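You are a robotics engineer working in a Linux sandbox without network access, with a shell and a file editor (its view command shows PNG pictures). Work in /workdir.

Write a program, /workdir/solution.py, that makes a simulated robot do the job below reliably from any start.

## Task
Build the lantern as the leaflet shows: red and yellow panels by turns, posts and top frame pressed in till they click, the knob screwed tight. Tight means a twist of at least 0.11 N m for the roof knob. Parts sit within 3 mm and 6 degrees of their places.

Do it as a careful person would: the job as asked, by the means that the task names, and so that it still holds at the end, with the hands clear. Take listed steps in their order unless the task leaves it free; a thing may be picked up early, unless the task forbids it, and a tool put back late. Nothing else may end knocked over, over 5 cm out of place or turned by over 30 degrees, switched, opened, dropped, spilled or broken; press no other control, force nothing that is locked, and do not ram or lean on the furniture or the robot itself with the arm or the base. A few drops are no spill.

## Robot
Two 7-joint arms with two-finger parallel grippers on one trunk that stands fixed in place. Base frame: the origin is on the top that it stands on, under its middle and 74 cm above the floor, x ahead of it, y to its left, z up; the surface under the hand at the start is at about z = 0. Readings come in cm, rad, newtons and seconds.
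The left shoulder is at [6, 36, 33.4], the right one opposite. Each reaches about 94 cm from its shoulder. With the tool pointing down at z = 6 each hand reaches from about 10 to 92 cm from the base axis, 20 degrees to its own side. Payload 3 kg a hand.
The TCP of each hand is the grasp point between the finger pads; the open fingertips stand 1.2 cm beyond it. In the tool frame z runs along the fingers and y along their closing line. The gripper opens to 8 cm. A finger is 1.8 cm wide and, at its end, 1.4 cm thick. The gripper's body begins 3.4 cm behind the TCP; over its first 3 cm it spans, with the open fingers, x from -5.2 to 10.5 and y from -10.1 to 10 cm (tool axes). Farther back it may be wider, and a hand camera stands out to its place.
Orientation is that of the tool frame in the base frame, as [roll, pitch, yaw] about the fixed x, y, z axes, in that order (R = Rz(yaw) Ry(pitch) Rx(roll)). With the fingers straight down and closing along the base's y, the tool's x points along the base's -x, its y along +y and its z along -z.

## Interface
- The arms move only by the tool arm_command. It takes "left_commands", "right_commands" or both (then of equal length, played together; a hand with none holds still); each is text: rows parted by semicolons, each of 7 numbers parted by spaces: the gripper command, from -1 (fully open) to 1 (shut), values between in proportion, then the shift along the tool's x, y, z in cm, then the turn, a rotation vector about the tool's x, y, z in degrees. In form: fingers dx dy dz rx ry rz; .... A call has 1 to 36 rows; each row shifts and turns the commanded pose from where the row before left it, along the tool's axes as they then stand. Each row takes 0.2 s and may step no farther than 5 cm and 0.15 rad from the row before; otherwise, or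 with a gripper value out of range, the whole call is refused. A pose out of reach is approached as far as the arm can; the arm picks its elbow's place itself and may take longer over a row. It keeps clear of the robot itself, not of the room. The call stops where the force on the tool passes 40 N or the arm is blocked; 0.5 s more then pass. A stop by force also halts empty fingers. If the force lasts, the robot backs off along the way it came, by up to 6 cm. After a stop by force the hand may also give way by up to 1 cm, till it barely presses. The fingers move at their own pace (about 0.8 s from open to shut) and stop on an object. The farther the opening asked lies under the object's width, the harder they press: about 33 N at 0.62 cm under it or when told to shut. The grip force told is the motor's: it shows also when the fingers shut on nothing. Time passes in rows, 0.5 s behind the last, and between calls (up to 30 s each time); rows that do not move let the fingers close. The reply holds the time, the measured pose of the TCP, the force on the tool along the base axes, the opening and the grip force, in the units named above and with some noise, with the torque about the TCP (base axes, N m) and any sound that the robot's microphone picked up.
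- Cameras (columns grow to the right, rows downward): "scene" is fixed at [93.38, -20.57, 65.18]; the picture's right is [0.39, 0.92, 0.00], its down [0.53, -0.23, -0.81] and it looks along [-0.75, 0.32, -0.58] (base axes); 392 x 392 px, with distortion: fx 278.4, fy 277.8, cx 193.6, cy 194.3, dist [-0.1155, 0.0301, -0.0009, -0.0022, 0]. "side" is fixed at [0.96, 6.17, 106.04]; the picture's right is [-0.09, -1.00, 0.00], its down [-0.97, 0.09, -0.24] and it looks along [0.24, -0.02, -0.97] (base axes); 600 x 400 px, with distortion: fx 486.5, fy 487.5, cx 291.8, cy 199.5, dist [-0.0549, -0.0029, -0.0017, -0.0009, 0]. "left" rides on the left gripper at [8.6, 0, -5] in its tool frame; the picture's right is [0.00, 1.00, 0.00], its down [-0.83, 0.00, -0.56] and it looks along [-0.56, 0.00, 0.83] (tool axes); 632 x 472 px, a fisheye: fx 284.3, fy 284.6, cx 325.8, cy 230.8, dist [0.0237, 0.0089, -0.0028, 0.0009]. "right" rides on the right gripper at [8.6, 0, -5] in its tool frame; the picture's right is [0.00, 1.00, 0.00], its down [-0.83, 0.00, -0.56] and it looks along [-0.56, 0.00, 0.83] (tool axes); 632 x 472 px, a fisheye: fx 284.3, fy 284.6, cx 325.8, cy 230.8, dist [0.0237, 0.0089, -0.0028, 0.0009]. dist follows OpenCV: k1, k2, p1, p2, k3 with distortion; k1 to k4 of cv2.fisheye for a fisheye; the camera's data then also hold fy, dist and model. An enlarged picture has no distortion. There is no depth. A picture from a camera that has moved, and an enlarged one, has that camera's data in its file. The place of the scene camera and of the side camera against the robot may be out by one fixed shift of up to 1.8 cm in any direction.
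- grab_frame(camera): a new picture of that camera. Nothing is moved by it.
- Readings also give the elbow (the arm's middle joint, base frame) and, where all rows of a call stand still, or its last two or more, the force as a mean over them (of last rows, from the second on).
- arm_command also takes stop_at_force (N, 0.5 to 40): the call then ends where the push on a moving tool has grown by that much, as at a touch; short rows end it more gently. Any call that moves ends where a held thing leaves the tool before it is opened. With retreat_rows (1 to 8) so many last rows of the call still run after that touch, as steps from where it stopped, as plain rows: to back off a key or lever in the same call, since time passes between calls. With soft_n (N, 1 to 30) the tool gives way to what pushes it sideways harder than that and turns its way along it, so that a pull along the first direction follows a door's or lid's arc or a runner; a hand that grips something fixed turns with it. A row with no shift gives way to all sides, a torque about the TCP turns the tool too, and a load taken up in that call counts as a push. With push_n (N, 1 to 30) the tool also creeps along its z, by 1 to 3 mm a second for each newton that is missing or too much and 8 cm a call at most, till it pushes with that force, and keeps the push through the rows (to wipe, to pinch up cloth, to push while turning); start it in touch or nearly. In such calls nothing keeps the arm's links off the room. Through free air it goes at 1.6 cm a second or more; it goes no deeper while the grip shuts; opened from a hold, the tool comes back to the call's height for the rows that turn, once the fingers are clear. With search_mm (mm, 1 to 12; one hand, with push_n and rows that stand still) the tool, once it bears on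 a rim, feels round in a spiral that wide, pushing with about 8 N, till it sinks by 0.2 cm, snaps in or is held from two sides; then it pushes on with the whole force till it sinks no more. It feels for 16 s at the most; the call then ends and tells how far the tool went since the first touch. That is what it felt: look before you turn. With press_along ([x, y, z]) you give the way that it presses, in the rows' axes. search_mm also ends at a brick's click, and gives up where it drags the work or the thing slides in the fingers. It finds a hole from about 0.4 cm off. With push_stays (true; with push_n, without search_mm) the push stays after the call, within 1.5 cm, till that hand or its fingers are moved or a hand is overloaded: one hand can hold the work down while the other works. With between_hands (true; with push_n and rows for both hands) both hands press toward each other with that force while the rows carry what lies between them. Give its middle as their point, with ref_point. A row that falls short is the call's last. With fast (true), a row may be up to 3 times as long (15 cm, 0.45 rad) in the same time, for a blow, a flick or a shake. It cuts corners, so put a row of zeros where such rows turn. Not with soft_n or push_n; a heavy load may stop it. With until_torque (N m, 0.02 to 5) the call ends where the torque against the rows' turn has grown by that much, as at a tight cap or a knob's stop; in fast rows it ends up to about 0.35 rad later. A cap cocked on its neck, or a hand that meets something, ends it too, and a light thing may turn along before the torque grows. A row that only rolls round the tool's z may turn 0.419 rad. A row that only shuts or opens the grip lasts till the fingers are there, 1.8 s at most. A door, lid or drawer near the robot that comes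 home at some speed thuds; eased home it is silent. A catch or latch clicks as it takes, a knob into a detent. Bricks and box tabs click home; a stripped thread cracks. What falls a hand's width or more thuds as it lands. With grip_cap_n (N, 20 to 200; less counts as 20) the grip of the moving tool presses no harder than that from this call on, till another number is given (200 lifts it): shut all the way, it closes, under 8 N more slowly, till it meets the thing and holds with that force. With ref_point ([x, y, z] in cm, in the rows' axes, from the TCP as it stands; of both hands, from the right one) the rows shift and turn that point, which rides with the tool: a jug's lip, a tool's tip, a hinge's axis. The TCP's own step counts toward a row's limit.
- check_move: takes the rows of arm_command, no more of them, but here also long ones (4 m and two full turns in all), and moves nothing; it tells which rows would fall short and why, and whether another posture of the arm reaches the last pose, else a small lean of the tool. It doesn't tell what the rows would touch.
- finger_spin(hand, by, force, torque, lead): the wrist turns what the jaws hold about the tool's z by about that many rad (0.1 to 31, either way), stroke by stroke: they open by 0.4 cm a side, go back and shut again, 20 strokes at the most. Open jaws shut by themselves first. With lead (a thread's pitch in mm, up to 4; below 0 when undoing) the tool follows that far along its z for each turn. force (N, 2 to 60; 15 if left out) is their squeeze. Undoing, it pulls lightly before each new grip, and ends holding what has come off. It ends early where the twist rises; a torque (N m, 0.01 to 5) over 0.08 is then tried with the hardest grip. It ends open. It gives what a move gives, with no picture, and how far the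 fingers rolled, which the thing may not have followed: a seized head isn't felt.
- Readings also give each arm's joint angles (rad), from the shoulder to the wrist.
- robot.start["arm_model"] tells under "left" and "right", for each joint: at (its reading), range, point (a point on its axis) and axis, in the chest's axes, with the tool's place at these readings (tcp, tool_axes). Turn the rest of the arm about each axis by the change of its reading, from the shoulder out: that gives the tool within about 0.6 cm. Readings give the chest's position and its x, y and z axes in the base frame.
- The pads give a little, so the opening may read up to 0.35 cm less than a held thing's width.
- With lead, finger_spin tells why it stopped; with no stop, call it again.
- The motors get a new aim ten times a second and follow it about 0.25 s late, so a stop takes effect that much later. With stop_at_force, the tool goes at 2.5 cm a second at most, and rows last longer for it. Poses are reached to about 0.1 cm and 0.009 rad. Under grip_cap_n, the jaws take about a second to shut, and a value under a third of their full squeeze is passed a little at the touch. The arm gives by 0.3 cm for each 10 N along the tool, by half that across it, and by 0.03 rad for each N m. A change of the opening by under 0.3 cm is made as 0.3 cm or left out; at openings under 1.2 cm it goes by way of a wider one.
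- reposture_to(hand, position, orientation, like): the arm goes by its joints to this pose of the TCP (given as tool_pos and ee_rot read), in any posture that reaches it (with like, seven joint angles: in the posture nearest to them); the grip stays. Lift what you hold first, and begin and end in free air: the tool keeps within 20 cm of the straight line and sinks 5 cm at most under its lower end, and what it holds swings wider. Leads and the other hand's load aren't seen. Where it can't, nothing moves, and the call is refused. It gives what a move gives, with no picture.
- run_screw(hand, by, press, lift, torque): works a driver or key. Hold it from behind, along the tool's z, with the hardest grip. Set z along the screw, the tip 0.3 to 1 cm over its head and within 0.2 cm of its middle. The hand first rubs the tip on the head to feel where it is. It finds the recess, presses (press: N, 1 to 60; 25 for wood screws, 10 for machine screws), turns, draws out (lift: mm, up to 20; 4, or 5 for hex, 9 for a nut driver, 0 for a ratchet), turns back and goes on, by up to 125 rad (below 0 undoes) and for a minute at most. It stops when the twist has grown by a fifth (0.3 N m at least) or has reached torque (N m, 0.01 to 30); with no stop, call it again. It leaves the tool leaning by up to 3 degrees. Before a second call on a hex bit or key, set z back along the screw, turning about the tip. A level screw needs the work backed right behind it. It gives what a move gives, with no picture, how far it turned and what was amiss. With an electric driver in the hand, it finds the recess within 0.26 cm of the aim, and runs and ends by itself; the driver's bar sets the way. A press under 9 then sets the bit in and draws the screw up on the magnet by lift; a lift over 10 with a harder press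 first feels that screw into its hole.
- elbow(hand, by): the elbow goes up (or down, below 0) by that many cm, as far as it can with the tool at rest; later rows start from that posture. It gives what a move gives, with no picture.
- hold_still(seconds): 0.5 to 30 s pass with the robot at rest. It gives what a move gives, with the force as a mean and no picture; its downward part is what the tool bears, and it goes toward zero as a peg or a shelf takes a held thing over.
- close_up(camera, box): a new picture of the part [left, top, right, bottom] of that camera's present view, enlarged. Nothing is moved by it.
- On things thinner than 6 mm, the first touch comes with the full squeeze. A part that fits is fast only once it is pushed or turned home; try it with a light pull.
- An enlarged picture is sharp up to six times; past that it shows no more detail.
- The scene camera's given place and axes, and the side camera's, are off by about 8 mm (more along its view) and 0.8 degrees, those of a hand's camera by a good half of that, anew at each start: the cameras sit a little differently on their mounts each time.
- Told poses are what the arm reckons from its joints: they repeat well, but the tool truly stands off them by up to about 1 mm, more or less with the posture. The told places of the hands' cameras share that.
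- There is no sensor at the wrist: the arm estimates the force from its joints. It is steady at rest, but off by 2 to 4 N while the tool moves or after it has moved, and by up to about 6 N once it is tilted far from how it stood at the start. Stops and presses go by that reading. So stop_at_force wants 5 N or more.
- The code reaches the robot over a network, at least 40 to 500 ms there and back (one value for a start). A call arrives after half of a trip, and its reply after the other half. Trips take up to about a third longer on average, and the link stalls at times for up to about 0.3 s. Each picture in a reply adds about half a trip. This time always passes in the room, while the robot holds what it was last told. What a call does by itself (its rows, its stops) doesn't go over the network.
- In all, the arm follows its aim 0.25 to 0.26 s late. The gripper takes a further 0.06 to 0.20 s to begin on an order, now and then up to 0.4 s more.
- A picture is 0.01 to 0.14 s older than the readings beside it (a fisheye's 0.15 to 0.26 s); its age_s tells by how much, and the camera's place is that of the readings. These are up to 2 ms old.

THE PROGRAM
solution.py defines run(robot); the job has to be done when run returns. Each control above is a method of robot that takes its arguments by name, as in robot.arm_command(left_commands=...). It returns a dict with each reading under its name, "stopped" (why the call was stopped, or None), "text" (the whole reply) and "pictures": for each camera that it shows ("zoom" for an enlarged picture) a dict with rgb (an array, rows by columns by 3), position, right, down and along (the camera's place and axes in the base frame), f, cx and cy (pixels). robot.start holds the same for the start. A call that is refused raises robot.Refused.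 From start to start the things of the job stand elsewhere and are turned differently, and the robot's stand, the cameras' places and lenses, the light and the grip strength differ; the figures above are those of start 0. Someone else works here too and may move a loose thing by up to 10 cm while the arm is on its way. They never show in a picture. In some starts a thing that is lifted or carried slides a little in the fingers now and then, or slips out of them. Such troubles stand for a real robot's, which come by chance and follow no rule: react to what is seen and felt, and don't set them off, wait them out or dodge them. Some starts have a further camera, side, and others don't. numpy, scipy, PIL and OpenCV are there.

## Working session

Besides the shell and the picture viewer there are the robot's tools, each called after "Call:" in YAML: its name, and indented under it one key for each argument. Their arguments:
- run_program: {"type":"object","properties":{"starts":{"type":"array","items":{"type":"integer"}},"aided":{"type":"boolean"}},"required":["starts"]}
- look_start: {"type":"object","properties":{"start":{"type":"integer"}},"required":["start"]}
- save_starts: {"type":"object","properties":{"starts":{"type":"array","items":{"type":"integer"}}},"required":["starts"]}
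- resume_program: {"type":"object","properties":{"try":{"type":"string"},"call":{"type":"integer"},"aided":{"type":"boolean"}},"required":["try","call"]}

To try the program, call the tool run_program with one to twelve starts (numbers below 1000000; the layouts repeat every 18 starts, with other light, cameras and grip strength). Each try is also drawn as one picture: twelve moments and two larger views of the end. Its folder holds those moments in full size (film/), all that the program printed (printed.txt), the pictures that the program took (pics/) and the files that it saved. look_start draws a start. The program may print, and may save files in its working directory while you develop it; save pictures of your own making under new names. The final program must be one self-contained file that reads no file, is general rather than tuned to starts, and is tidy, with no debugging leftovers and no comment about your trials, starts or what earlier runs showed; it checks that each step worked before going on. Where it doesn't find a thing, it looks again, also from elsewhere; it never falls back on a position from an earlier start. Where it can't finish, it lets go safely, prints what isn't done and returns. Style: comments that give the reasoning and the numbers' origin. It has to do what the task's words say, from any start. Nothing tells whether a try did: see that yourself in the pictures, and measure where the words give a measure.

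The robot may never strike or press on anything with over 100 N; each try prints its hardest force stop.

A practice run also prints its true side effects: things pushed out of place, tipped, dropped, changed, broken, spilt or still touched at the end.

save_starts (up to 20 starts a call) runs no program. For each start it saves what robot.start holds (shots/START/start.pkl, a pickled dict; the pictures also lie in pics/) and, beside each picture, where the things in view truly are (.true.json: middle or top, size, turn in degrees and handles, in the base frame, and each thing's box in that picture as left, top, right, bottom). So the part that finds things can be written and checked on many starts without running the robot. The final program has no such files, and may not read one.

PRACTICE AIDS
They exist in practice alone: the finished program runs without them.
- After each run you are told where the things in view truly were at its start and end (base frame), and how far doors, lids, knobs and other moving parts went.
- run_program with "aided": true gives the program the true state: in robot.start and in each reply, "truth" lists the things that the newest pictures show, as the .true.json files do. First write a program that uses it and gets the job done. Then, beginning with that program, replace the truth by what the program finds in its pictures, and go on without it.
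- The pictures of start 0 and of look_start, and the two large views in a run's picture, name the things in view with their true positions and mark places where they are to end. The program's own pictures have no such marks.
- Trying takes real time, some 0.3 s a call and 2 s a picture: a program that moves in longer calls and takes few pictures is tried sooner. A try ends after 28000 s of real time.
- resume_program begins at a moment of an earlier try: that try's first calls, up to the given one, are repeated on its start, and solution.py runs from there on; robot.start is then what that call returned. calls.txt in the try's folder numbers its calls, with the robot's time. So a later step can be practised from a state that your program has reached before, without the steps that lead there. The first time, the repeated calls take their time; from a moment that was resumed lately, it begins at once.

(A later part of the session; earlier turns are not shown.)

View /workdir/runs/056_start185/film.png

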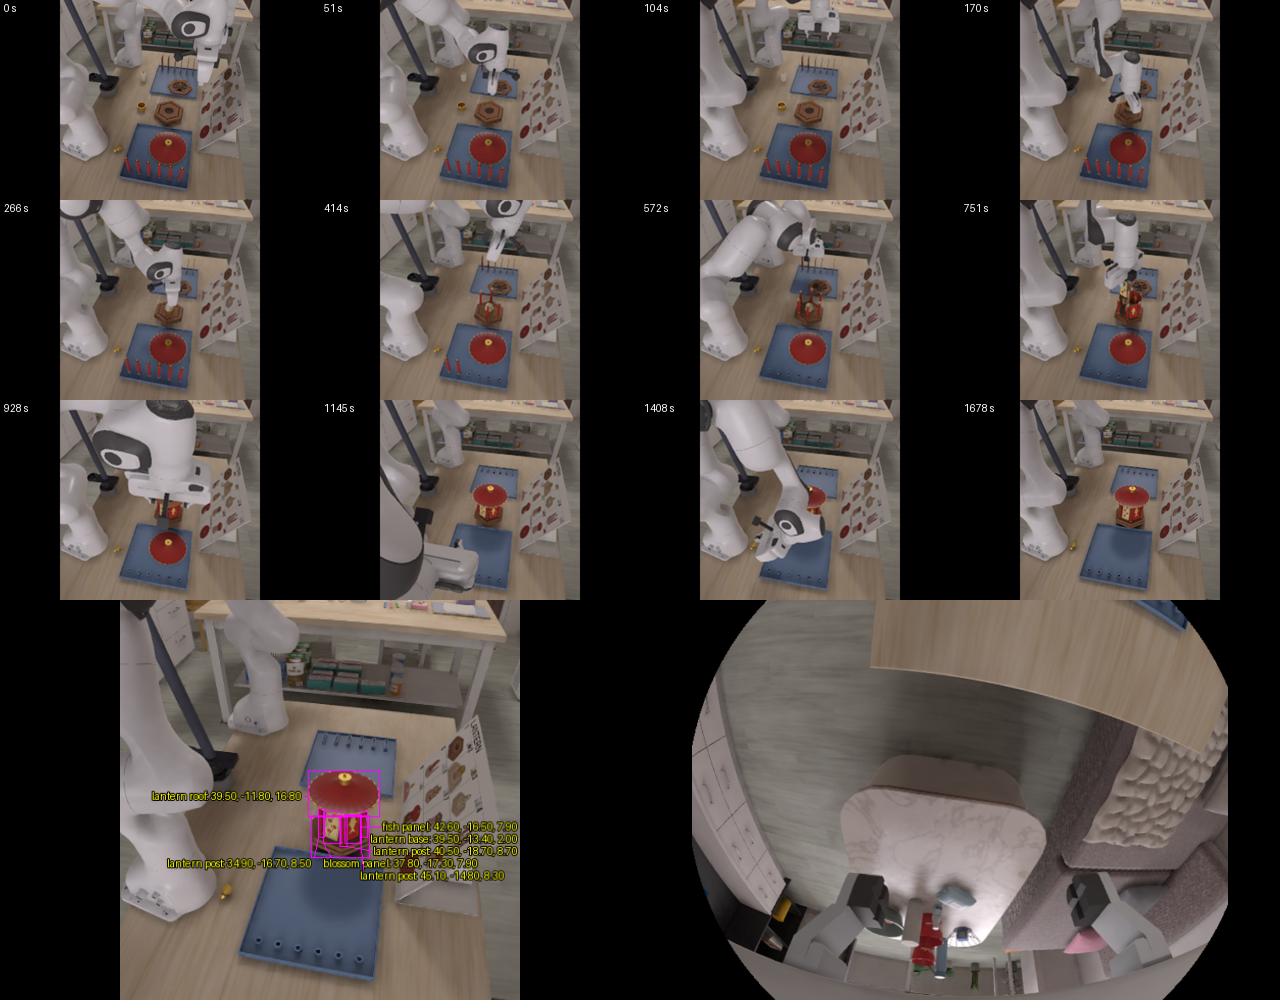

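View /workdir/runs/056_start193/film.png

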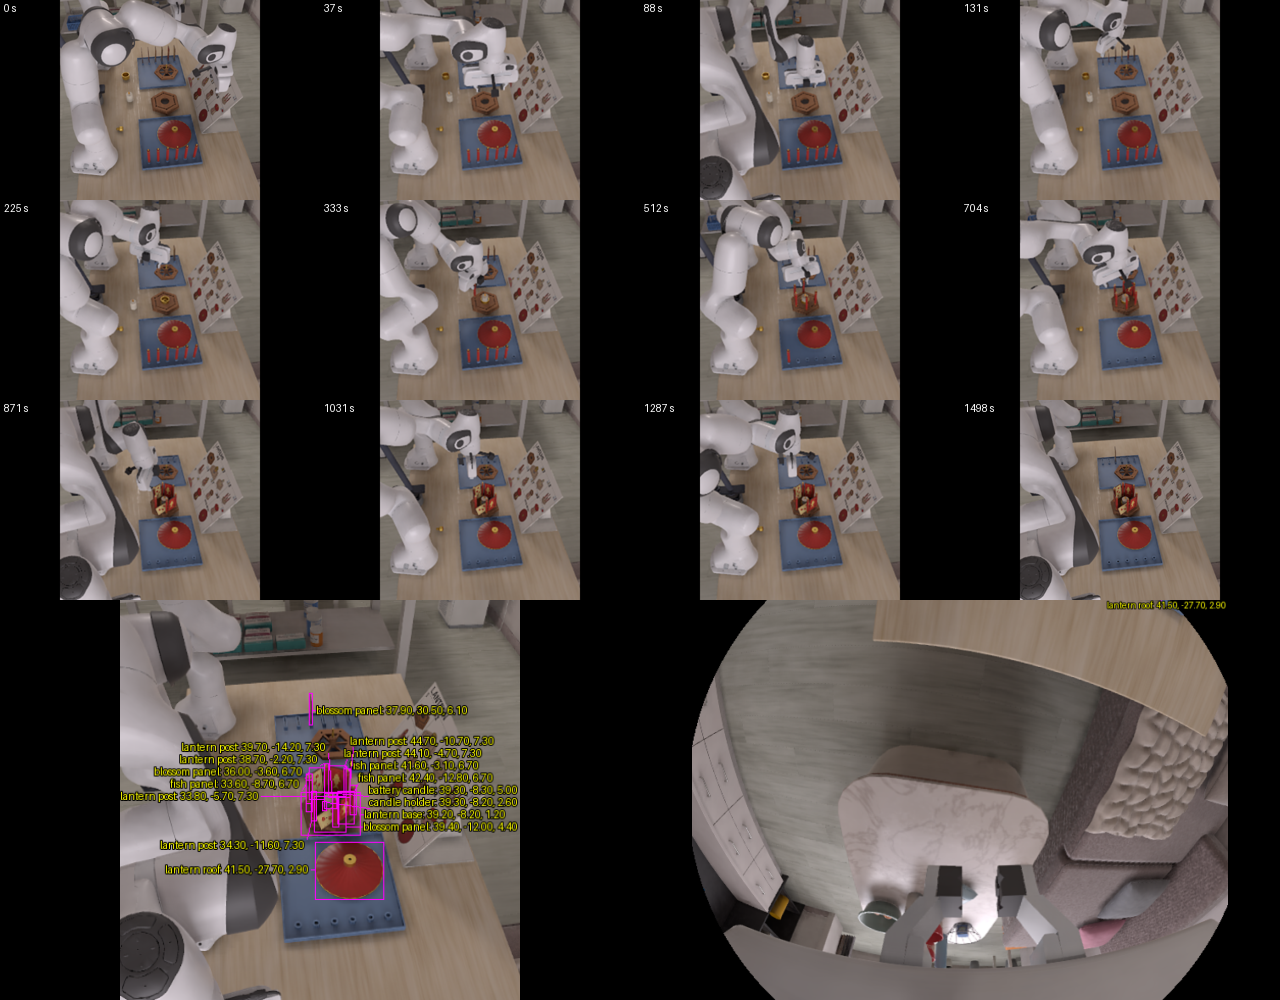

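```bash
cd /workdir; grep -n "===== knob" runs/056_start185/log.txt | head -3; awk '/===== knob/{f=1} f' runs/056_start185/log.txt | grep -v -E "way\?|fit#|settle|first\?" | cut -c1-210 | head -120
```

```text
393: 982 ===== knob (20.38 -35.98 1.28 t90.0 h40 y-140) 964.7 call 628
416:1057 ===== knob (17.81 -36.98 1.28 t90.0 h-180 y0) 1010.1 call 673
439:1120 ===== knob (23.67 -33.09 1.96 t67.1 h50 y61) 1061.6 call 718
 982 ===== knob (20.38 -35.98 1.28 t90.0 h40 y-140) 964.7 call 628
 983 FIRST 1.5 0 right (29.90 -36.70 8.10 t45.0 h-0 y0)
 987 travel right (29.90 -36.70 8.10 t45.0 h-0 y0) [-0.033 -0.044  0.038 -0.005 -0.011 -0.004] None via z26
 990 seek knob (18.74 -38.40 1.28 t90.0 h-97 y83) 0.729
 994 FIRST 3.5 0 right (19.05 -56.35 11.10 t65.0 h-90 y-90)
 999 travel right (19.05 -56.35 11.10 t65.0 h-90 y-90) [ 0.082  0.039  0.012 -0.006  0.002  0.005] None via z26
1003 seek knob (19.97 -35.88 1.28 t90.0 h47 y-133) 0.748
1006 identify knob (19.90 -36.05 1.34 t90.0 h49 y-131) 0.985 0.941 #77
1039 WAY 32.3 right (18.95 -37.63 1.61 t50.0 h-11 y-11) -> (34.48 17.51 2.07 t5.0 h60 y60) False 3.8
1043 travel right (21.85 -38.21 7.96 t50.0 h-11 y-11) [ 0.011 -0.011  0.075 -0.    -0.005  0.005] None via z38
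1051    ! 668 arm_command ['stopped in row 2 (right hand): the force on the tool changed by as much as was asked; the commanded pose now l']
1054    ! 671 arm_command ['stopped in row 2 (right hand): the force on the tool passed its limit at 40 N (the readings are from after the']
1056 gripped knob 2.75 [-0.115 -0.     0.03 ]
1057 SETBACK the knob wasn't caught
1057 ===== knob (17.81 -36.98 1.28 t90.0 h-180 y0) 1010.1 call 673
1060 FIRST 1.5 0 right (29.58 -36.91 8.23 t45.0 h-0 y0)
1062 travel right (29.58 -36.91 8.23 t45.0 h-0 y0) [ 0.095 -0.093 -0.03  -0.006 -0.014  0.007] None via z26
1064 seek knob (16.09 -36.38 1.28 t90.0 h-175 y5) 0.642
1067 twisted [-0.67   0.194  0.609  2.688 -0.134  1.098  0.091]
1070 UNTWIST right (42.02 -36.70 40.01 t0.1 h88 y-2) [-0.021 -0.63   0.002  2.491  0.     1.281  0.01 ]
1070 FIRST 3.5 0 right (17.45 -55.60 11.19 t65.0 h-90 y-90)
1075 travel right (17.45 -55.60 11.19 t65.0 h-90 y-90) [ 0.047  0.027  0.132 -0.007 -0.    -0.001] None via z40
1079 seek knob (18.20 -35.23 1.28 t90.0 h54 y-126) 0.721
1082 identify knob (18.20 -35.37 1.96 t67.1 h50 y61) 0.891 0.95 #83
1086 twisted [-0.361  0.049 -0.637  2.351  0.541  1.798  0.37 ]
1089 UNTWIST right (42.03 -55.59 40.01 t0.3 h-42 y-37) [-0.532 -0.463  0.028  2.361  0.014  1.246  0.138]
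1106 DRAG 9.7 right (18.53 -35.68 4.25 t60.0 h-0 y0) [13.858  5.74   0.   ]
1109 travel right (22.03 -35.68 10.32 t60.0 h-0 y0) [-0.033  0.205  0.167  0.007 -0.002 -0.   ] None via z40
1113    ! 716 arm_command ['stopped in row 1 (right hand): the force on the tool changed by as much as was asked; the commanded pose now l']
1113  drag touch (18.47 -35.67 4.19 t60.0 h-0 y0) [-0.057  0.005 -0.064] [-2.1 -1.1  1.5]
1118    ! 717 arm_command ['stopped in row 4 (right hand): the force on the tool changed by as much as was asked; the commanded pose now l']
1118  dragged (29.41 -31.10 2.84 t59.7 h-0 y-0) [10.94  4.57 -1.35] [-2.2  0.5  1.8]
1120 ===== knob (23.67 -33.09 1.96 t67.1 h50 y61) 1061.6 call 718
1120 FIRST 1.5 0 right (31.99 -39.11 8.22 t45.0 h-30 y-30)
1124 travel right (31.99 -39.11 8.22 t45.0 h-30 y-30) [-0.007  0.03   0.005  0.    -0.004 -0.005] None via z26
1127 seek knob (15.99 -35.67 1.28 t90.0 h172 y-8) 0.652
1130 FIRST 3.5 0 right (17.62 -20.97 17.02 t45.0 h90 y90)
1136 travel right (17.62 -20.97 17.02 t45.0 h90 y90) [ 0.016 -0.078 -0.088  0.007  0.003  0.003] None via z26
1139 seek knob (18.81 -35.56 1.28 t90.0 h33 y-147) 0.677
1141 identify knob (18.62 -34.90 1.34 t89.9 h46 y-134) 0.909 0.94 #84
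1147 twisted [ 0.126 -0.384  0.7    2.623 -0.319  1.389 -0.695]
1150 UNTWIST right (42.01 -20.93 39.98 t0.2 h8 y30) [ 0.387 -0.527  0.007  2.416  0.005  1.257 -0.131]
1156 DRAG 9.9 right (18.91 -35.21 3.87 t60.0 h-0 y0) [13.858  5.74   0.   ]
1159 travel right (22.41 -35.21 9.93 t60.0 h-0 y0) [-0.146 -0.012  0.103 -0.003 -0.002 -0.001] None via z40
1164    ! 746 arm_command ['stopped in row 1 (right hand): the force on the tool changed by as much as was asked; the commanded pose now l']
1164  drag touch (18.92 -35.19 3.92 t60.0 h0 y0) [0.006 0.022 0.049] [-1.2  0.1  2.8]
1168    ! 747 arm_command ['stopped in row 3 (right hand): the force on the tool changed by as much as was asked; the commanded pose now l']
1168  dragged (26.54 -32.11 2.83 t59.7 h-0 y-0) [ 7.62  3.08 -1.09] [-1.   0.8  2.3]
1169 ===== knob (22.43 -33.36 1.34 t89.9 h46 y-134) 1104.3 call 748
1170 FIRST 1.5 0 right (32.01 -34.19 8.10 t45.0 h-0 y0)
1172 travel right (32.01 -34.19 8.10 t45.0 h-0 y0) [-0.026 -0.025  0.055  0.001 -0.006 -0.002] None via z26
1175 seek knob (15.74 -36.15 1.28 t90.0 h-180 y0) 0.645
1178 FIRST 3.2 0 right (22.73 -45.23 8.22 t45.0 h-60 y-60)
1181 travel right (22.73 -45.23 8.22 t45.0 h-60 y-60) [ 0.006 -0.096 -0.    -0.007 -0.009 -0.005] None via z26
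1184 seek knob (15.89 -36.11 1.28 t90.0 h-178 y2) 0.61
1187 identify knob (18.18 -35.47 1.89 t66.4 h47 y44) 0.967 0.952 #89
1188 in the way None None
1188 ===== knob (18.18 -35.47 1.89 t66.4 h47 y44) 1117.2 call 760
1191 FIRST 1.7 0 right (27.78 -36.24 8.03 t45.0 h-0 y0)
1193 travel right (27.78 -36.24 8.03 t45.0 h-0 y0) [ 0.003  0.041  0.006  0.003 -0.004  0.004] None via z26
1195 seek knob (16.81 -37.72 1.28 t90.0 h-103 y77) 0.679
1199 FIRST 3.5 0 right (17.48 -55.65 11.22 t65.0 h-90 y-90)
1203 travel right (17.48 -55.65 11.22 t65.0 h-90 y-90) [ 0.007 -0.113  0.078 -0.006 -0.002  0.003] None via z26
1206 seek knob (18.21 -35.31 1.28 t90.0 h53 y-127) 0.723
1209 identify knob (18.21 -35.45 1.94 t67.4 h48 y-167) 0.914 0.919 #93
1211 twisted [-0.258  0.052 -0.742  2.349  0.543  1.801  0.37 ]
1213 UNTWIST right (41.96 -55.52 39.97 t0.2 h-9 y-37) [-0.529 -0.464  0.028  2.365  0.012  1.244  0.136]
1214 DRAG 9.8 right (18.53 -35.75 4.26 t60.0 h-0 y0) [15.  0.  0.]
1217 travel right (22.03 -35.75 10.32 t60.0 h-0 y0) [-0.126  0.037  0.111  0.001 -0.004  0.003] None via z40
1220    ! 787 arm_command ['stopped in row 1 (right hand): the force on the tool changed by as much as was asked; the commanded pose now l']
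1220  drag touch (18.54 -35.79 4.18 t59.9 h-0 y-0) [ 0.006 -0.037 -0.079] [ 0.  -0.1  3.7]
1225    ! 788 arm_command ['stopped in row 4 (right hand): the force on the tool changed by as much as was asked; the commanded pose now l']
1225  dragged (30.43 -35.81 2.83 t59.7 h-0 y-0) [11.89 -0.02 -1.35] [-0.3  0.8  1.7]
1226 ===== knob (24.16 -35.46 1.94 t67.4 h48 y-167) 1165.9 call 789
1226 FIRST 1.5 0 right (33.80 -36.25 8.17 t45.0 h-0 y0)
1228 travel right (33.80 -36.25 8.17 t45.0 h-0 y0) [ 0.004 -0.017 -0.02  -0.    -0.007 -0.001] None via z26
1230 seek knob (17.14 -36.13 1.28 t90.0 h-54 y126) 0.666
1232 FIRST 3.3 0 right (23.82 -22.62 17.25 t45.0 h60 y60)
1235 travel right (23.82 -22.62 17.25 t45.0 h60 y60) [ 0.028  0.007 -0.091  0.006 -0.004  0.   ] None via z26
1237 seek knob (16.53 -34.55 1.28 t90.0 h81 y-99) 0.609
1240 identify knob (16.59 -34.57 1.82 t67.0 h70 y96) 0.897 0.839 #96
1243 DRAG 12.1 right (17.04 -34.94 4.16 t60.0 h-0 y0) [13.858  5.74   0.   ]
1245 travel right (20.54 -34.94 10.22 t60.0 h-0 y0) [-0.09  -0.023 -0.003  0.003  0.001 -0.004] None via z26
1247    ! 808 arm_command ["right hand out of reach, approached as far as the arm can: row 2 (row 2: the arm would meet the robot's body; "]
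1247  drag touch (17.74 -34.92 6.86 t59.9 h-0 y-0) [0.7   0.023 2.705] [-0.5 -0.2  1.6]
1251  dragged (31.52 -29.17 5.07 t59.9 h-0 y-0) [13.78  5.75 -1.79] [-0.8 -1.5 -0.2]
1252 ===== knob (23.48 -31.69 1.82 t67.0 h70 y96) 1198.8 call 810
1253 FIRST 1.5 0 right (32.24 -37.97 8.27 t45.0 h-30 y-30)
1256 travel right (32.24 -37.97 8.27 t45.0 h-30 y-30) [-0.042 -0.038  0.003 -0.009 -0.005 -0.004] None via z26
1258 seek knob (16.96 -36.21 1.28 t90.0 h-54 y126) 0.71
1260 FIRST 3.5 0 right (16.49 -20.59 17.29 t45.0 h90 y90)
1265 travel right (16.49 -20.59 17.29 t45.0 h90 y90) [-0.029 -0.053  0.019  0.002 -0.     0.004] None via z26
1267 seek knob (16.80 -34.41 1.28 t90.0 h78 y-102) 0.653
1271 identify knob (16.65 -34.52 1.88 t68.0 h71 y-106) 0.87 0.869 #100
1272 in the way None None
1272 ===== knob (16.65 -34.52 1.88 t68.0 h71 y-106) 1214.1 call 822
1274 twisted [ 0.171 -0.363  0.661  2.613 -0.33   1.4   -0.674]
1277 UNTWIST right (42.01 -20.54 39.98 t0.1 h-138 y31) [ 0.394 -0.525  0.009  2.414  0.005  1.25  -0.134]
1277 FIRST 1.8 0 right (26.78 -35.54 8.33 t45.0 h-0 y0)
1280 travel right (26.78 -35.54 8.33 t45.0 h-0 y0) [ 0.108  0.093 -0.066  0.004 -0.007 -0.   ] None via z40
1282 seek knob (15.64 -36.97 1.28 t90.0 h-114 y66) 0.691
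1288 FIRST 3.5 0 right (16.30 -55.06 11.22 t65.0 h-90 y-90)
1292 travel right (16.30 -55.06 11.22 t65.0 h-90 y-90) [-0.016 -0.007  0.099 -0.004 -0.001 -0.004] None via z26
1294 seek knob (17.17 -34.63 1.28 t90.0 h68 y-112) 0.621
1298 identify knob (16.65 -34.57 1.92 t67.6 h70 y80) 0.917 0.954 #105
1303 twisted [-0.269  0.035 -0.721  2.365  0.539  1.789  0.377]
1306 UNTWIST right (41.97 -55.12 39.96 t0.3 h-43 y-36) [-0.471 -0.469 -0.014  2.37  -0.007  1.246  0.154]
1320 DRAG 14.5 right (17.10 -34.95 4.24 t60.0 h-0 y0) [7.778 7.778 0.   ]
1324 travel right (20.60 -34.95 10.30 t60.0 h-0 y0) [-0.129  0.113  0.074  0.005  0.002  0.003] None via z40
1327    ! 866 arm_command ["right hand out of reach, approached as far as the arm can: row 2 (row 2: the arm would meet the robot's body; "]
1327  drag touch (17.72 -35.01 6.97 t60.0 h0 y0) [ 0.619 -0.063  2.728] [-0.9  0.8  0.6]
1330  dragged (25.52 -27.24 5.31 t60.0 h0 y0) [ 7.8   7.77 -1.66] [-1.7 -1.3  0.8]
1332 ===== knob (20.55 -30.68 1.92 t67.6 h70 y80) 1267.0 call 868
1338    ! 870 arm_command ['heard: pop']
1339 FIRST 1.6 0 right (29.32 -36.97 8.40 t45.0 h-30 y-30)
1342 travel right (29.32 -36.97 8.40 t45.0 h-30 y-30) [ 0.121  0.039 -0.005 -0.002 -0.009  0.002] None via z26
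1344 seek knob (16.57 -34.74 1.28 t90.0 h83 y-97) 0.683
1347 FIRST 3.4 0 right (16.41 -20.38 17.32 t45.0 h90 y90)
1351 travel right (16.41 -20.38 17.32 t45.0 h90 y90) [0.036 0.018 0.015 0.009 0.001 0.002] None via z26
1354 seek knob (16.79 -34.33 1.28 t90.0 h79 y-101) 0.649
```

```bash
cd /workdir; awk '/===== yellow/{n++} n>=2' runs/056_start193/log.txt | grep -v -E "way\?|first\?" | cut -c1-210 | head -90
```

```text
 843 ===== yellow panel (42.23 30.61 0.60 T0.0 y89.7) 809.5 call 592
 843 twisted [ 0.143 -0.051  0.731  2.599  0.07   0.579 -1.787]
 847 UNTWIST left (42.02 2.50 39.96 t0.1 h-11 y-50) [ 0.717 -0.209  0.03   2.128  0.007  1.225 -0.126]
 848 WAY 2.7 left (42.23 30.61 9.50 t0.0 h90 y-90) -> (37.03 -10.72 10.07 t0.0 h-94 y150) True 0.3
 850 travel left (47.23 30.58 16.50 t0.0 h90 y-90) [-0.002 -0.067  0.01  -0.003 -0.001 -0.001] None via z40
 852   fit#69 yellow panel  (42.22 30.49 0.60 T1.4 y89.8) step [-0.12  0.01  0.  ] [-1.4  0.   0.1] share 1.00 n50 dbt [0.08 0.06 0.05]
 854     settle [-0.02   0.023 -0.021  0.007  0.003  0.001]
 855     settle [-0.03   0.043 -0.021 -0.002 -0.002 -0.   ]
 858     settle [ 0.064  0.012  0.059 -0.002 -0.002 -0.   ]
 859 gripped yellow panel 0.26 [ 0.013  0.    -0.057]
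 867    ! 608 arm_command ['stopped in row 24 (left hand): the held thing left the tool; the commanded pose is now the measured one']
 867 travel left (35.04 -14.19 25.01 t0.0 h-94 y150) [-0.014 -0.078 -0.057 -0.004  0.    -0.003] stopped in row 24 (left hand): the held thing left the tool; the commanded pose is now the measured one via z25
 867 SETBACK the yellow panel slipped out
 867 ===== yellow panel (29.56 -14.10 0.15 t90.0 h-180 y45) 834.2 call 608
 867 FIRST 0.6 0 left (37.07 -5.43 25.79 t15.0 h90 y-90)
 871 travel left (37.07 -5.43 25.79 t15.0 h90 y-90) [-0.049 -0.031  0.028  0.     0.     0.004] None via z26
 876 FIRST 0.8 0 left (32.43 -13.32 25.79 t15.0 h-150 y30)
 880 travel left (32.43 -13.32 25.79 t15.0 h-150 y30) [-0.002  0.076 -0.002  0.004 -0.001  0.001] None via z26
 884   fit#70 yellow panel  (37.34 -10.06 1.11 T1.9 y-26.9) step [-0.06  0.72 -0.06] [-1.9  0.6  2.8] share 0.33 n39 dbt [0.07 0.08 0.1 ]
 885   fit#71 yellow panel  (37.55 -10.88 2.48 T2.9 y-27.7) step [0.54 0.12 0.11] [0.7 2.8 2. ] share 0.28 n33 dbt [0.07 0.07 0.12]
 885   fit#72 yellow panel  (35.23 -14.81 0.29 T12.1 y-109.2) step [-0.22 -0.04  0.01] [-2.2 -2.3 -4.4] share 0.28 n34 dbt [0.11 0.05 0.15]
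 885   fit#73 yellow panel  (39.20 -16.37 3.55 T21.2 y13.4) step [-0.17 -0.58  0.26] [0.5 0.4 0.8] share 0.40 n26 dbt [0.13 0.12 0.14]
 885   fit#74 yellow panel  (39.11 -14.06 4.31 T19.5 y9.8) step [-0.02  0.49 -0.25] [-5.4 -2.   0.4] share 0.22 n21 dbt [0.14 0.1  0.2 ]
 885 perched yellow panel (37.34 -10.06 1.11 T1.9 y-26.9) 0.325 39
 886 FIRST 1.0 0 left (31.71 -8.38 18.84 t20.0 h120 y120)
 894 travel left (31.71 -8.38 18.84 t20.0 h120 y120) [ 0.017 -0.028  0.021 -0.001  0.001 -0.01 ] None via z26
 896 seek yellow panel (31.78 -14.20 0.15 t90.0 h-170 y55) 0.516
 901 FIRST 1.9 0 left (30.63 -14.29 18.02 t15.0 h-180 y0)
 908 travel left (30.63 -14.29 18.02 t15.0 h-180 y0) [ 0.01  -0.008  0.007  0.001 -0.004  0.006] None via z26
 911 seek yellow panel (38.43 -15.88 2.55 t90.0 h-55 y170) 0.438
 911   blot (34.82 -15.12 4.00 T0.0 y-19.1) 0.952
 915   fit#75 yellow panel framed (35.01 -12.50 8.50 t16.2 h113 y33) step [-0.05  0.35 -0.02] [ 0.  -1.8 11.7] share 0.37 n54 dbt [0.02 0.02 0.19]
 915   fit#76 yellow panel framed (36.35 -15.61 -2.94 T16.1 y31.7) step [-0.02  0.34  0.17] [ 0.2 -1.9 10.9] share 0.41 n58 dbt [0.02 0.02 0.18]
 915   fit#77 yellow panel framed (36.35 -15.61 -2.93 T16.1 y-147.7) step [ 0.07  0.34 -0.14] [-0.7 -2.1 10.8] share 0.36 n51 dbt [0.02 0.02 0.2 ]
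 915   fit#78 yellow panel framed (35.05 -12.50 8.90 t16.0 h113 y-147) step [0.07 0.36 0.06] [-0.6 -2.1 10.7] share 0.45 n66 dbt [0.02 0.02 0.15]
 915   fit#79 yellow panel framed (38.51 -16.11 -1.70 T28.1 y41.1) step [-0.38 -1.18  0.14] [-7.2 -1.1 -2.3] share 0.28 n31 dbt [0.04 0.02 0.21]
 915   fit#80 yellow panel framed (34.17 -12.84 9.12 t25.6 h152 y47) step [ 0.07 -0.48  0.16] [-9.8  2.5  6.9] share 0.34 n46 dbt [0.03 0.03 0.14]
 915   fit#81 yellow panel framed (33.85 -14.25 2.57 t89.9 h-148 y-50) step [0.29 0.76 0.02] [-0.   0.   3.2] share 0.29 n31 dbt [0.04 0.03 0.07]
 915   fit#82 yellow panel framed (43.68 -8.05 2.57 t90.0 h32 y70) step [-0.12  0.5   0.02] [-0.  -0.   3.2] share 0.32 n32 dbt [0.11 0.07 0.07]
 916   fit#83 yellow panel framed (35.15 -14.62 10.66 t22.2 h-137 y-176) step [0.1  0.41 0.2 ] [  2.4 -10.8   1.6] share 0.32 n44 dbt [0.04 0.03 0.17]
 916   fit#84 yellow panel framed (38.10 -11.54 -0.90 T16.9 y178.5) step [0.26 0.64 0.04] [ 0.3 -5.2  0.2] share 0.23 n24 dbt [0.06 0.04 0.27]
 916   fit#85 yellow panel framed (33.85 -14.27 2.57 t89.9 h-148 y-43) step [0.38 0.62 0.02] [-0.   0.  -1.1] share 0.28 n30 dbt [0.04 0.03 0.07]
 916   fit#86 yellow panel framed (43.64 -8.05 2.58 t89.9 h32 y102) step [-0.04  0.35  0.02] [ 0.  -0.1 -1.1] share 0.30 n30 dbt [0.12 0.08 0.07]
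 916 identify yellow panel (35.05 -12.50 8.90 t16.0 h113 y-147) 0.452 0.649 #86
 918 FIRST 2.3 0 left (40.08 -16.51 22.54 t15.0 h-30 y150)
 924 travel left (40.08 -16.51 22.54 t15.0 h-30 y150) [-0.036 -0.095  0.034 -0.001  0.001 -0.008] None via z26
 927 seek yellow panel (30.68 -13.79 2.20 t90.0 h-166 y14) 0.379
 927   blot (34.94 -15.03 4.00 T0.0 y22.0) 0.862
 931   fit#87 yellow panel framed (36.91 -13.61 8.75 t21.6 h7 y-177) step [-0.36  0.16 -0.  ] [-6.7 -6.  -0.5] share 0.20 n34 dbt [0.09 0.06 0.11]
 931   fit#88 yellow panel framed (32.68 -13.95 -2.55 T19.1 y-179.4) step [-0.43  0.2   0.05] [-5.6 -8.3 -2.5] share 0.17 n28 dbt [0.17 0.05 0.25]
 931   fit#89 yellow panel framed (32.96 -13.91 -1.93 T19.4 y3.7) step [-0.32  0.2   0.05] [-4.8 -8.4  0.2] share 0.19 n31 dbt [0.18 0.06 0.27]
 931   fit#90 yellow panel framed (37.36 -13.53 9.58 t22.4 h5 y2) step [-0.25  0.29  0.27] [-6.7 -5.4 -0.5] share 0.18 n30 dbt [0.1  0.06 0.11]
 931   fit#91 yellow panel framed (32.28 -14.40 2.55 t90.0 h-171 y150) step [ 0.38 -0.46  0.  ] [ 0.1 -0.  -3.2] share 0.18 n35 dbt [0.04 0.03 0.07]
 932   fit#92 yellow panel framed (43.91 -12.78 2.52 t90.1 h7 y-108) step [ 0.04 -0.55 -0.02] [ 0.   0.1 -4.6] share 0.13 n22 dbt [0.05 0.03 0.07]
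 932   fit#93 yellow panel framed (33.20 -14.69 2.57 t90.0 h-147 y-41) step [ 0.39 -0.25  0.01] [-0.  0. -8.] share 0.25 n43 dbt [0.03 0.03 0.07]
 932   fit#94 yellow panel framed (43.12 -8.36 2.57 t90.0 h33 y-50) step [ 0.11 -0.42  0.03] [-0.  0. -8.] share 0.30 n43 dbt [0.06 0.04 0.07]
 932   fit#95 yellow panel framed (32.76 -14.96 2.57 t89.9 h-148 y-46) step [-0.31  0.09  0.01] [-0.   0.   1.5] share 0.25 n43 dbt [0.04 0.03 0.07]
 932   fit#96 yellow panel framed (43.12 -8.37 2.57 t90.0 h32 y-28) step [-0.17  0.18  0.03] [-0.   0.   1.6] share 0.29 n42 dbt [0.06 0.04 0.07]
 932   fit#97 yellow panel framed (32.31 -14.21 2.53 t90.1 h-169 y109) step [ 0.26 -0.05 -0.01] [ 0.  -0.1 -0.1] share 0.11 n22 dbt [0.03 0.03 0.07]
 932   fit#98 yellow panel framed (44.14 -11.39 2.54 t89.9 h14 y138) step [ 0.29  0.13 -0.02] [ 0.1 -0.1  3.1] share 0.16 n26 dbt [0.05 0.02 0.07]
 932   fit#99 yellow panel framed (42.59 -8.82 2.56 t90.0 h32 y109) step [-0.4   0.97  0.  ] [ 0.  -0.  18.6] share 0.32 n51 dbt [0.03 0.03 0.06]
 932   fit#100 yellow panel framed (32.22 -14.62 2.55 t90.0 h-162 y-21) step [ 0.15  0.16 -0.  ] [-0.   0.   5.2] share 0.14 n28 dbt [0.04 0.02 0.07]
 933   fit#101 yellow panel framed (42.56 -8.77 2.55 t90.1 h32 y-59) step [-0.05  0.57  0.01] [-0.   0.1  8.1] share 0.34 n55 dbt [0.03 0.03 0.06]
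 933   fit#102 yellow panel framed (32.27 -15.28 2.48 t90.2 h-148 y151) step [-0.11  0.53 -0.05] [ 0.2 -0.1  8.2] share 0.28 n54 dbt [0.03 0.03 0.06]
 933   fit#103 yellow panel framed (35.91 -16.65 8.68 t30.9 h-87 y142) step [0.13 0.12 0.32] [-0.4  2.6 -4.5] share 0.19 n34 dbt [0.04 0.06 0.14]
 933   fit#104 yellow panel framed (35.61 -10.58 -1.58 T30.6 y150.0) step [0.26 0.02 0.47] [-0.8  3.2 -4.3] share 0.23 n33 dbt [0.03 0.05 0.13]
 933   fit#105 yellow panel framed (34.10 -15.07 2.57 t90.0 h-128 y4) step [0.37 0.3  0.01] [-0.1 -0.   3.1] share 0.12 n19 dbt [0.04 0.04 0.07]
 933   fit#106 yellow panel framed (43.00 -8.43 2.54 t90.1 h33 y-48) step [ 0.32 -0.94  0.01] [ -0.1   0.1 -16.3] share 0.30 n44 dbt [0.04 0.03 0.07]
 933   fit#107 yellow panel framed (42.80 -9.07 2.54 t90.1 h30 y-38) step [-0.28  0.81  0.  ] [-0.1  0.1 17.1] share 0.18 n29 dbt [0.05 0.04 0.06]
 933   fit#108 yellow panel framed (31.84 -13.29 2.50 t90.2 h-167 y93) step [-0.04  0.79 -0.03] [ 0.  -0.2 -0.4] share 0.17 n33 dbt [0.04 0.03 0.07]
 933   fit#109 yellow panel framed (42.53 -8.74 2.54 t90.1 h32 y-50) step [ 0.66 -0.11  0.  ] [-0.1  0.1 -4.6] share 0.33 n53 dbt [0.03 0.03 0.06]
 933   fit#110 yellow panel framed (32.06 -15.41 2.56 t90.0 h-148 y46) step [ 0.39 -0.29  0.01] [-0.  -0.  -4.6] share 0.25 n48 dbt [0.07 0.05 0.07]
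 933   fit#111 yellow panel framed (33.61 -14.93 8.28 t22.4 h-157 y-5) step [0.1  0.27 0.  ] [ 2.2 -7.8  2. ] share 0.26 n46 dbt [0.07 0.04 0.14]
 933   fit#112 yellow panel framed (37.30 -13.46 -2.86 T22.2 y-8.5) step [-0.42 -0.08  0.05] [ 1.9 -7.8  2.8] share 0.32 n57 dbt [0.04 0.02 0.17]
 934   fit#113 yellow panel framed (42.15 -8.99 2.54 t90.2 h32 y-43) step [ 0.51 -0.53  0.01] [-0.2  0.1 -9.1] share 0.30 n50 dbt [0.06 0.04 0.06]
 934   fit#114 yellow panel framed (32.29 -15.27 2.57 t89.9 h-147 y-5) step [ 0.85 -0.3   0.01] [-0.1  0.  -9. ] share 0.26 n49 dbt [0.03 0.03 0.07]
 934   fit#115 yellow panel framed (35.43 -16.84 2.56 t89.9 h-89 y58) step [-0.37 -0.15  0.01] [-0.1 -0.1 14. ] share 0.28 n50 dbt [0.03 0.02 0.06]
 934   fit#116 yellow panel framed (37.24 -4.78 2.56 t90.1 h75 y8) step [-0.16  0.02  0.02] [-0.1 -0.  -1.1] share 0.17 n21 dbt [0.04 0.06 0.07]
 934 identify yellow panel (42.56 -8.77 2.55 t90.1 h32 y-59) 0.344 0.329 #116
 936 FIRST 2.7 0 left (40.69 -6.96 21.99 t15.0 h60 y-120)
 940 travel left (40.69 -6.96 21.99 t15.0 h60 y-120) [-0.026  0.012  0.002  0.002 -0.001  0.004] None via z26
 943 seek yellow panel (40.84 -6.38 4.60 t90.0 h52 y-128) 0.29
 943   blot (36.09 -14.54 2.50 T0.0 y-5.9) 0.549
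 951 travel right (38.00 -34.00 36.00 t0.0 h-165 y15) [-0.03   0.     0.07  -0.    -0.002  0.005] None via z38
 956 travel right (38.00 -29.00 36.00 t0.0 h-90 y90) [-0.02   0.    -0.06  -0.003  0.004  0.   ] None via z36
 961 travel right (34.00 -24.00 36.00 t0.0 h-5 y175) [ 0.04  -0.02   0.07   0.004  0.002 -0.   ] None via z36
 971 seek yellow panel (32.49 -15.30 2.55 t90.0 h-146 y79) 0.333
 971   blot (34.86 -14.50 4.00 T0.0 y-15.9) 0.566
 977 FIRST 0.5 0 right (34.36 -8.16 23.02 t20.0 h90 y90)
 979 travel right (34.36 -8.16 23.02 t20.0 h90 y90) [ 0.101 -0.063 -0.071 -0.     0.002 -0.005] None via z36
```

```bash
cd /workdir; awk '/===== knob/{f++} f==1' runs/056_start185/log.txt | grep -E "way\?" | cut -c1-250 | head -40; for s in 5 23 41 59 77 95 113 131 149 167; do for r in runs/*_start$s; do [ -f $r/log.txt ] && { echo $r; awk '/===== knob/{f++} f>=1' $r/log.txt | grep -E "identify|WAY|SETBACK|DRAG" | cut -c1-150 | head -8; }; done; done
```

```text
1025  way? 30.5 left (18.88 -37.05 1.84 t30.0 h19 y-161) -> (33.79 18.00 2.39 t30.0 h-0 y180) False left hand would fall short: row 11, 14 (row 11: the arm would meet the other arm; short by 3.9 cm and 0.0 rad; no clear posture reaches the last pose 
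1037  way? 31.6 left (18.95 -37.63 1.62 t25.0 h-11 y169) -> (40.45 39.50 1.52 t5.0 h-30 y-30) False left hand would fall short: row 10, 11, 12, 13, 14 (row 10: the arm would meet the other arm; short by 4.2 cm and 0.0 rad; no clear posture reaches th
runs/034_start41
runs/036_start59
runs/038_start59
```

```bash
cd /workdir; awk '/===== knob/{f++} f>=1' runs/056_start185/log.txt | grep -E " ! |SETBACK|DRAG|WAY|identify" | cut -c1-200 | tail -52; sed -n 666,673p runs/056_start185/calls.txt | cut -c1-300
```

```text
1051    ! 668 arm_command ['stopped in row 2 (right hand): the force on the tool changed by as much as was asked; the commanded pose now l']
1054    ! 671 arm_command ['stopped in row 2 (right hand): the force on the tool passed its limit at 40 N (the readings are from after the']
1057 SETBACK the knob wasn't caught
1082 identify knob (18.20 -35.37 1.96 t67.1 h50 y61) 0.891 0.95 #83
1106 DRAG 9.7 right (18.53 -35.68 4.25 t60.0 h-0 y0) [13.858  5.74   0.   ]
1113    ! 716 arm_command ['stopped in row 1 (right hand): the force on the tool changed by as much as was asked; the commanded pose now l']
1118    ! 717 arm_command ['stopped in row 4 (right hand): the force on the tool changed by as much as was asked; the commanded pose now l']
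1141 identify knob (18.62 -34.90 1.34 t89.9 h46 y-134) 0.909 0.94 #84
1156 DRAG 9.9 right (18.91 -35.21 3.87 t60.0 h-0 y0) [13.858  5.74   0.   ]
1164    ! 746 arm_command ['stopped in row 1 (right hand): the force on the tool changed by as much as was asked; the commanded pose now l']
1168    ! 747 arm_command ['stopped in row 3 (right hand): the force on the tool changed by as much as was asked; the commanded pose now l']
1187 identify knob (18.18 -35.47 1.89 t66.4 h47 y44) 0.967 0.952 #89
1209 identify knob (18.21 -35.45 1.94 t67.4 h48 y-167) 0.914 0.919 #93
1214 DRAG 9.8 right (18.53 -35.75 4.26 t60.0 h-0 y0) [15.  0.  0.]
1220    ! 787 arm_command ['stopped in row 1 (right hand): the force on the tool changed by as much as was asked; the commanded pose now l']
1225    ! 788 arm_command ['stopped in row 4 (right hand): the force on the tool changed by as much as was asked; the commanded pose now l']
1240 identify knob (16.59 -34.57 1.82 t67.0 h70 y96) 0.897 0.839 #96
1243 DRAG 12.1 right (17.04 -34.94 4.16 t60.0 h-0 y0) [13.858  5.74   0.   ]
1247    ! 808 arm_command ["right hand out of reach, approached as far as the arm can: row 2 (row 2: the arm would meet the robot's body; "]
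1271 identify knob (16.65 -34.52 1.88 t68.0 h71 y-106) 0.87 0.869 #100
1298 identify knob (16.65 -34.57 1.92 t67.6 h70 y80) 0.917 0.954 #105
1320 DRAG 14.5 right (17.10 -34.95 4.24 t60.0 h-0 y0) [7.778 7.778 0.   ]
1327    ! 866 arm_command ["right hand out of reach, approached as far as the arm can: row 2 (row 2: the arm would meet the robot's body; "]
1338    ! 870 arm_command ['heard: pop']
1359 identify knob (16.65 -34.52 1.89 t67.9 h70 y39) 0.857 0.906 #110
1379 DRAG 12.9 right (17.10 -34.90 4.26 t60.0 h-0 y0) [7.778 7.778 0.   ]
1384    ! 907 arm_command ["right hand out of reach, approached as far as the arm can: row 2 (row 2: the arm would meet the robot's body; "]
1412 identify knob (16.64 -34.52 1.88 t68.1 h71 y-98) 0.905 0.899 #114
1435 identify knob (16.65 -34.57 1.95 t67.2 h70 y-97) 0.902 0.949 #119
1443 DRAG 11.4 right (17.11 -34.95 4.32 t60.0 h-0 y0) [15.  0.  0.]
1448    ! 947 arm_command ["right hand out of reach, approached as far as the arm can: row 2 (row 2: the arm would meet the robot's body; "]
1472 identify knob (16.58 -34.53 1.80 t68.3 h71 y-86) 0.883 0.84 #124
1481 DRAG 15.5 right (17.04 -34.91 4.17 t60.0 h-0 y0) [ 1.531 -3.696  0.   ]
1486    ! 973 arm_command ["right hand out of reach, approached as far as the arm can: row 2 (row 2: the arm would meet the robot's body; "]
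1509 identify knob (16.67 -34.62 1.99 t66.2 h70 y-132) 0.809 0.94 #129
1534 identify knob (16.64 -34.57 1.91 t67.9 h71 y79) 0.91 0.95 #134
1538 DRAG 10.6 right (17.09 -34.95 4.25 t60.0 h-0 y0) [13.858  5.74   0.   ]
1544    ! 1014 arm_command ["right hand out of reach, approached as far as the arm can: row 2 (row 2: the arm would meet the robot's body; "]
1575 identify knob (16.64 -34.50 1.89 t68.8 h71 y147) 0.792 0.871 #137
1583 DRAG 14.9 right (17.10 -34.89 4.27 t60.0 h-0 y0) [  5.74  -13.858   0.   ]
1590    ! 1040 arm_command ["right hand out of reach, approached as far as the arm can: row 2 (row 2: the arm would meet the robot's body; "]
1614 identify knob (16.60 -34.53 1.86 t68.9 h71 y-128) 0.909 0.913 #142
1635 identify knob (16.65 -34.56 1.94 t67.5 h70 y-129) 0.868 0.947 #147
1658 DRAG 15.4 right (17.11 -34.94 4.31 t60.0 h-0 y0) [ 3.696 -1.531  0.   ]
1664    ! 1097 arm_command ["right hand out of reach, approached as far as the arm can: row 2 (row 2: the arm would meet the robot's body; "]
1687 identify knob (16.70 -34.59 1.96 t66.5 h70 y-126) 0.874 0.943 #152
1692 DRAG 12.0 right (17.15 -34.96 4.33 t60.0 h-0 y0) [7.778 7.778 0.   ]
1698    ! 1120 arm_command ["right hand out of reach, approached as far as the arm can: row 2 (row 2: the arm would meet the robot's body; "]
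1735 identify knob (16.65 -34.51 1.90 t67.8 h71 y40) 0.872 0.917 #156
1765 identify knob (16.64 -34.56 1.93 t67.1 h70 y-80) 0.875 0.95 #161
1777 DRAG 16.9 right (17.10 -34.94 4.27 t60.0 h-0 y0) [13.858 -5.74   0.   ]
1784    ! 1162 arm_command ["right hand out of reach, approached as far as the arm can: row 2 (row 2: the arm would meet the robot's body; "]
666 998.8 s check_move
667 1000.7 s arm_command
668 1003.6 s arm_command
669 1004.7 s arm_command
670 1005.8 s arm_command
671 1007.1 s arm_command
672 1009.0 s arm_command
673 1010.1 s arm_command
```

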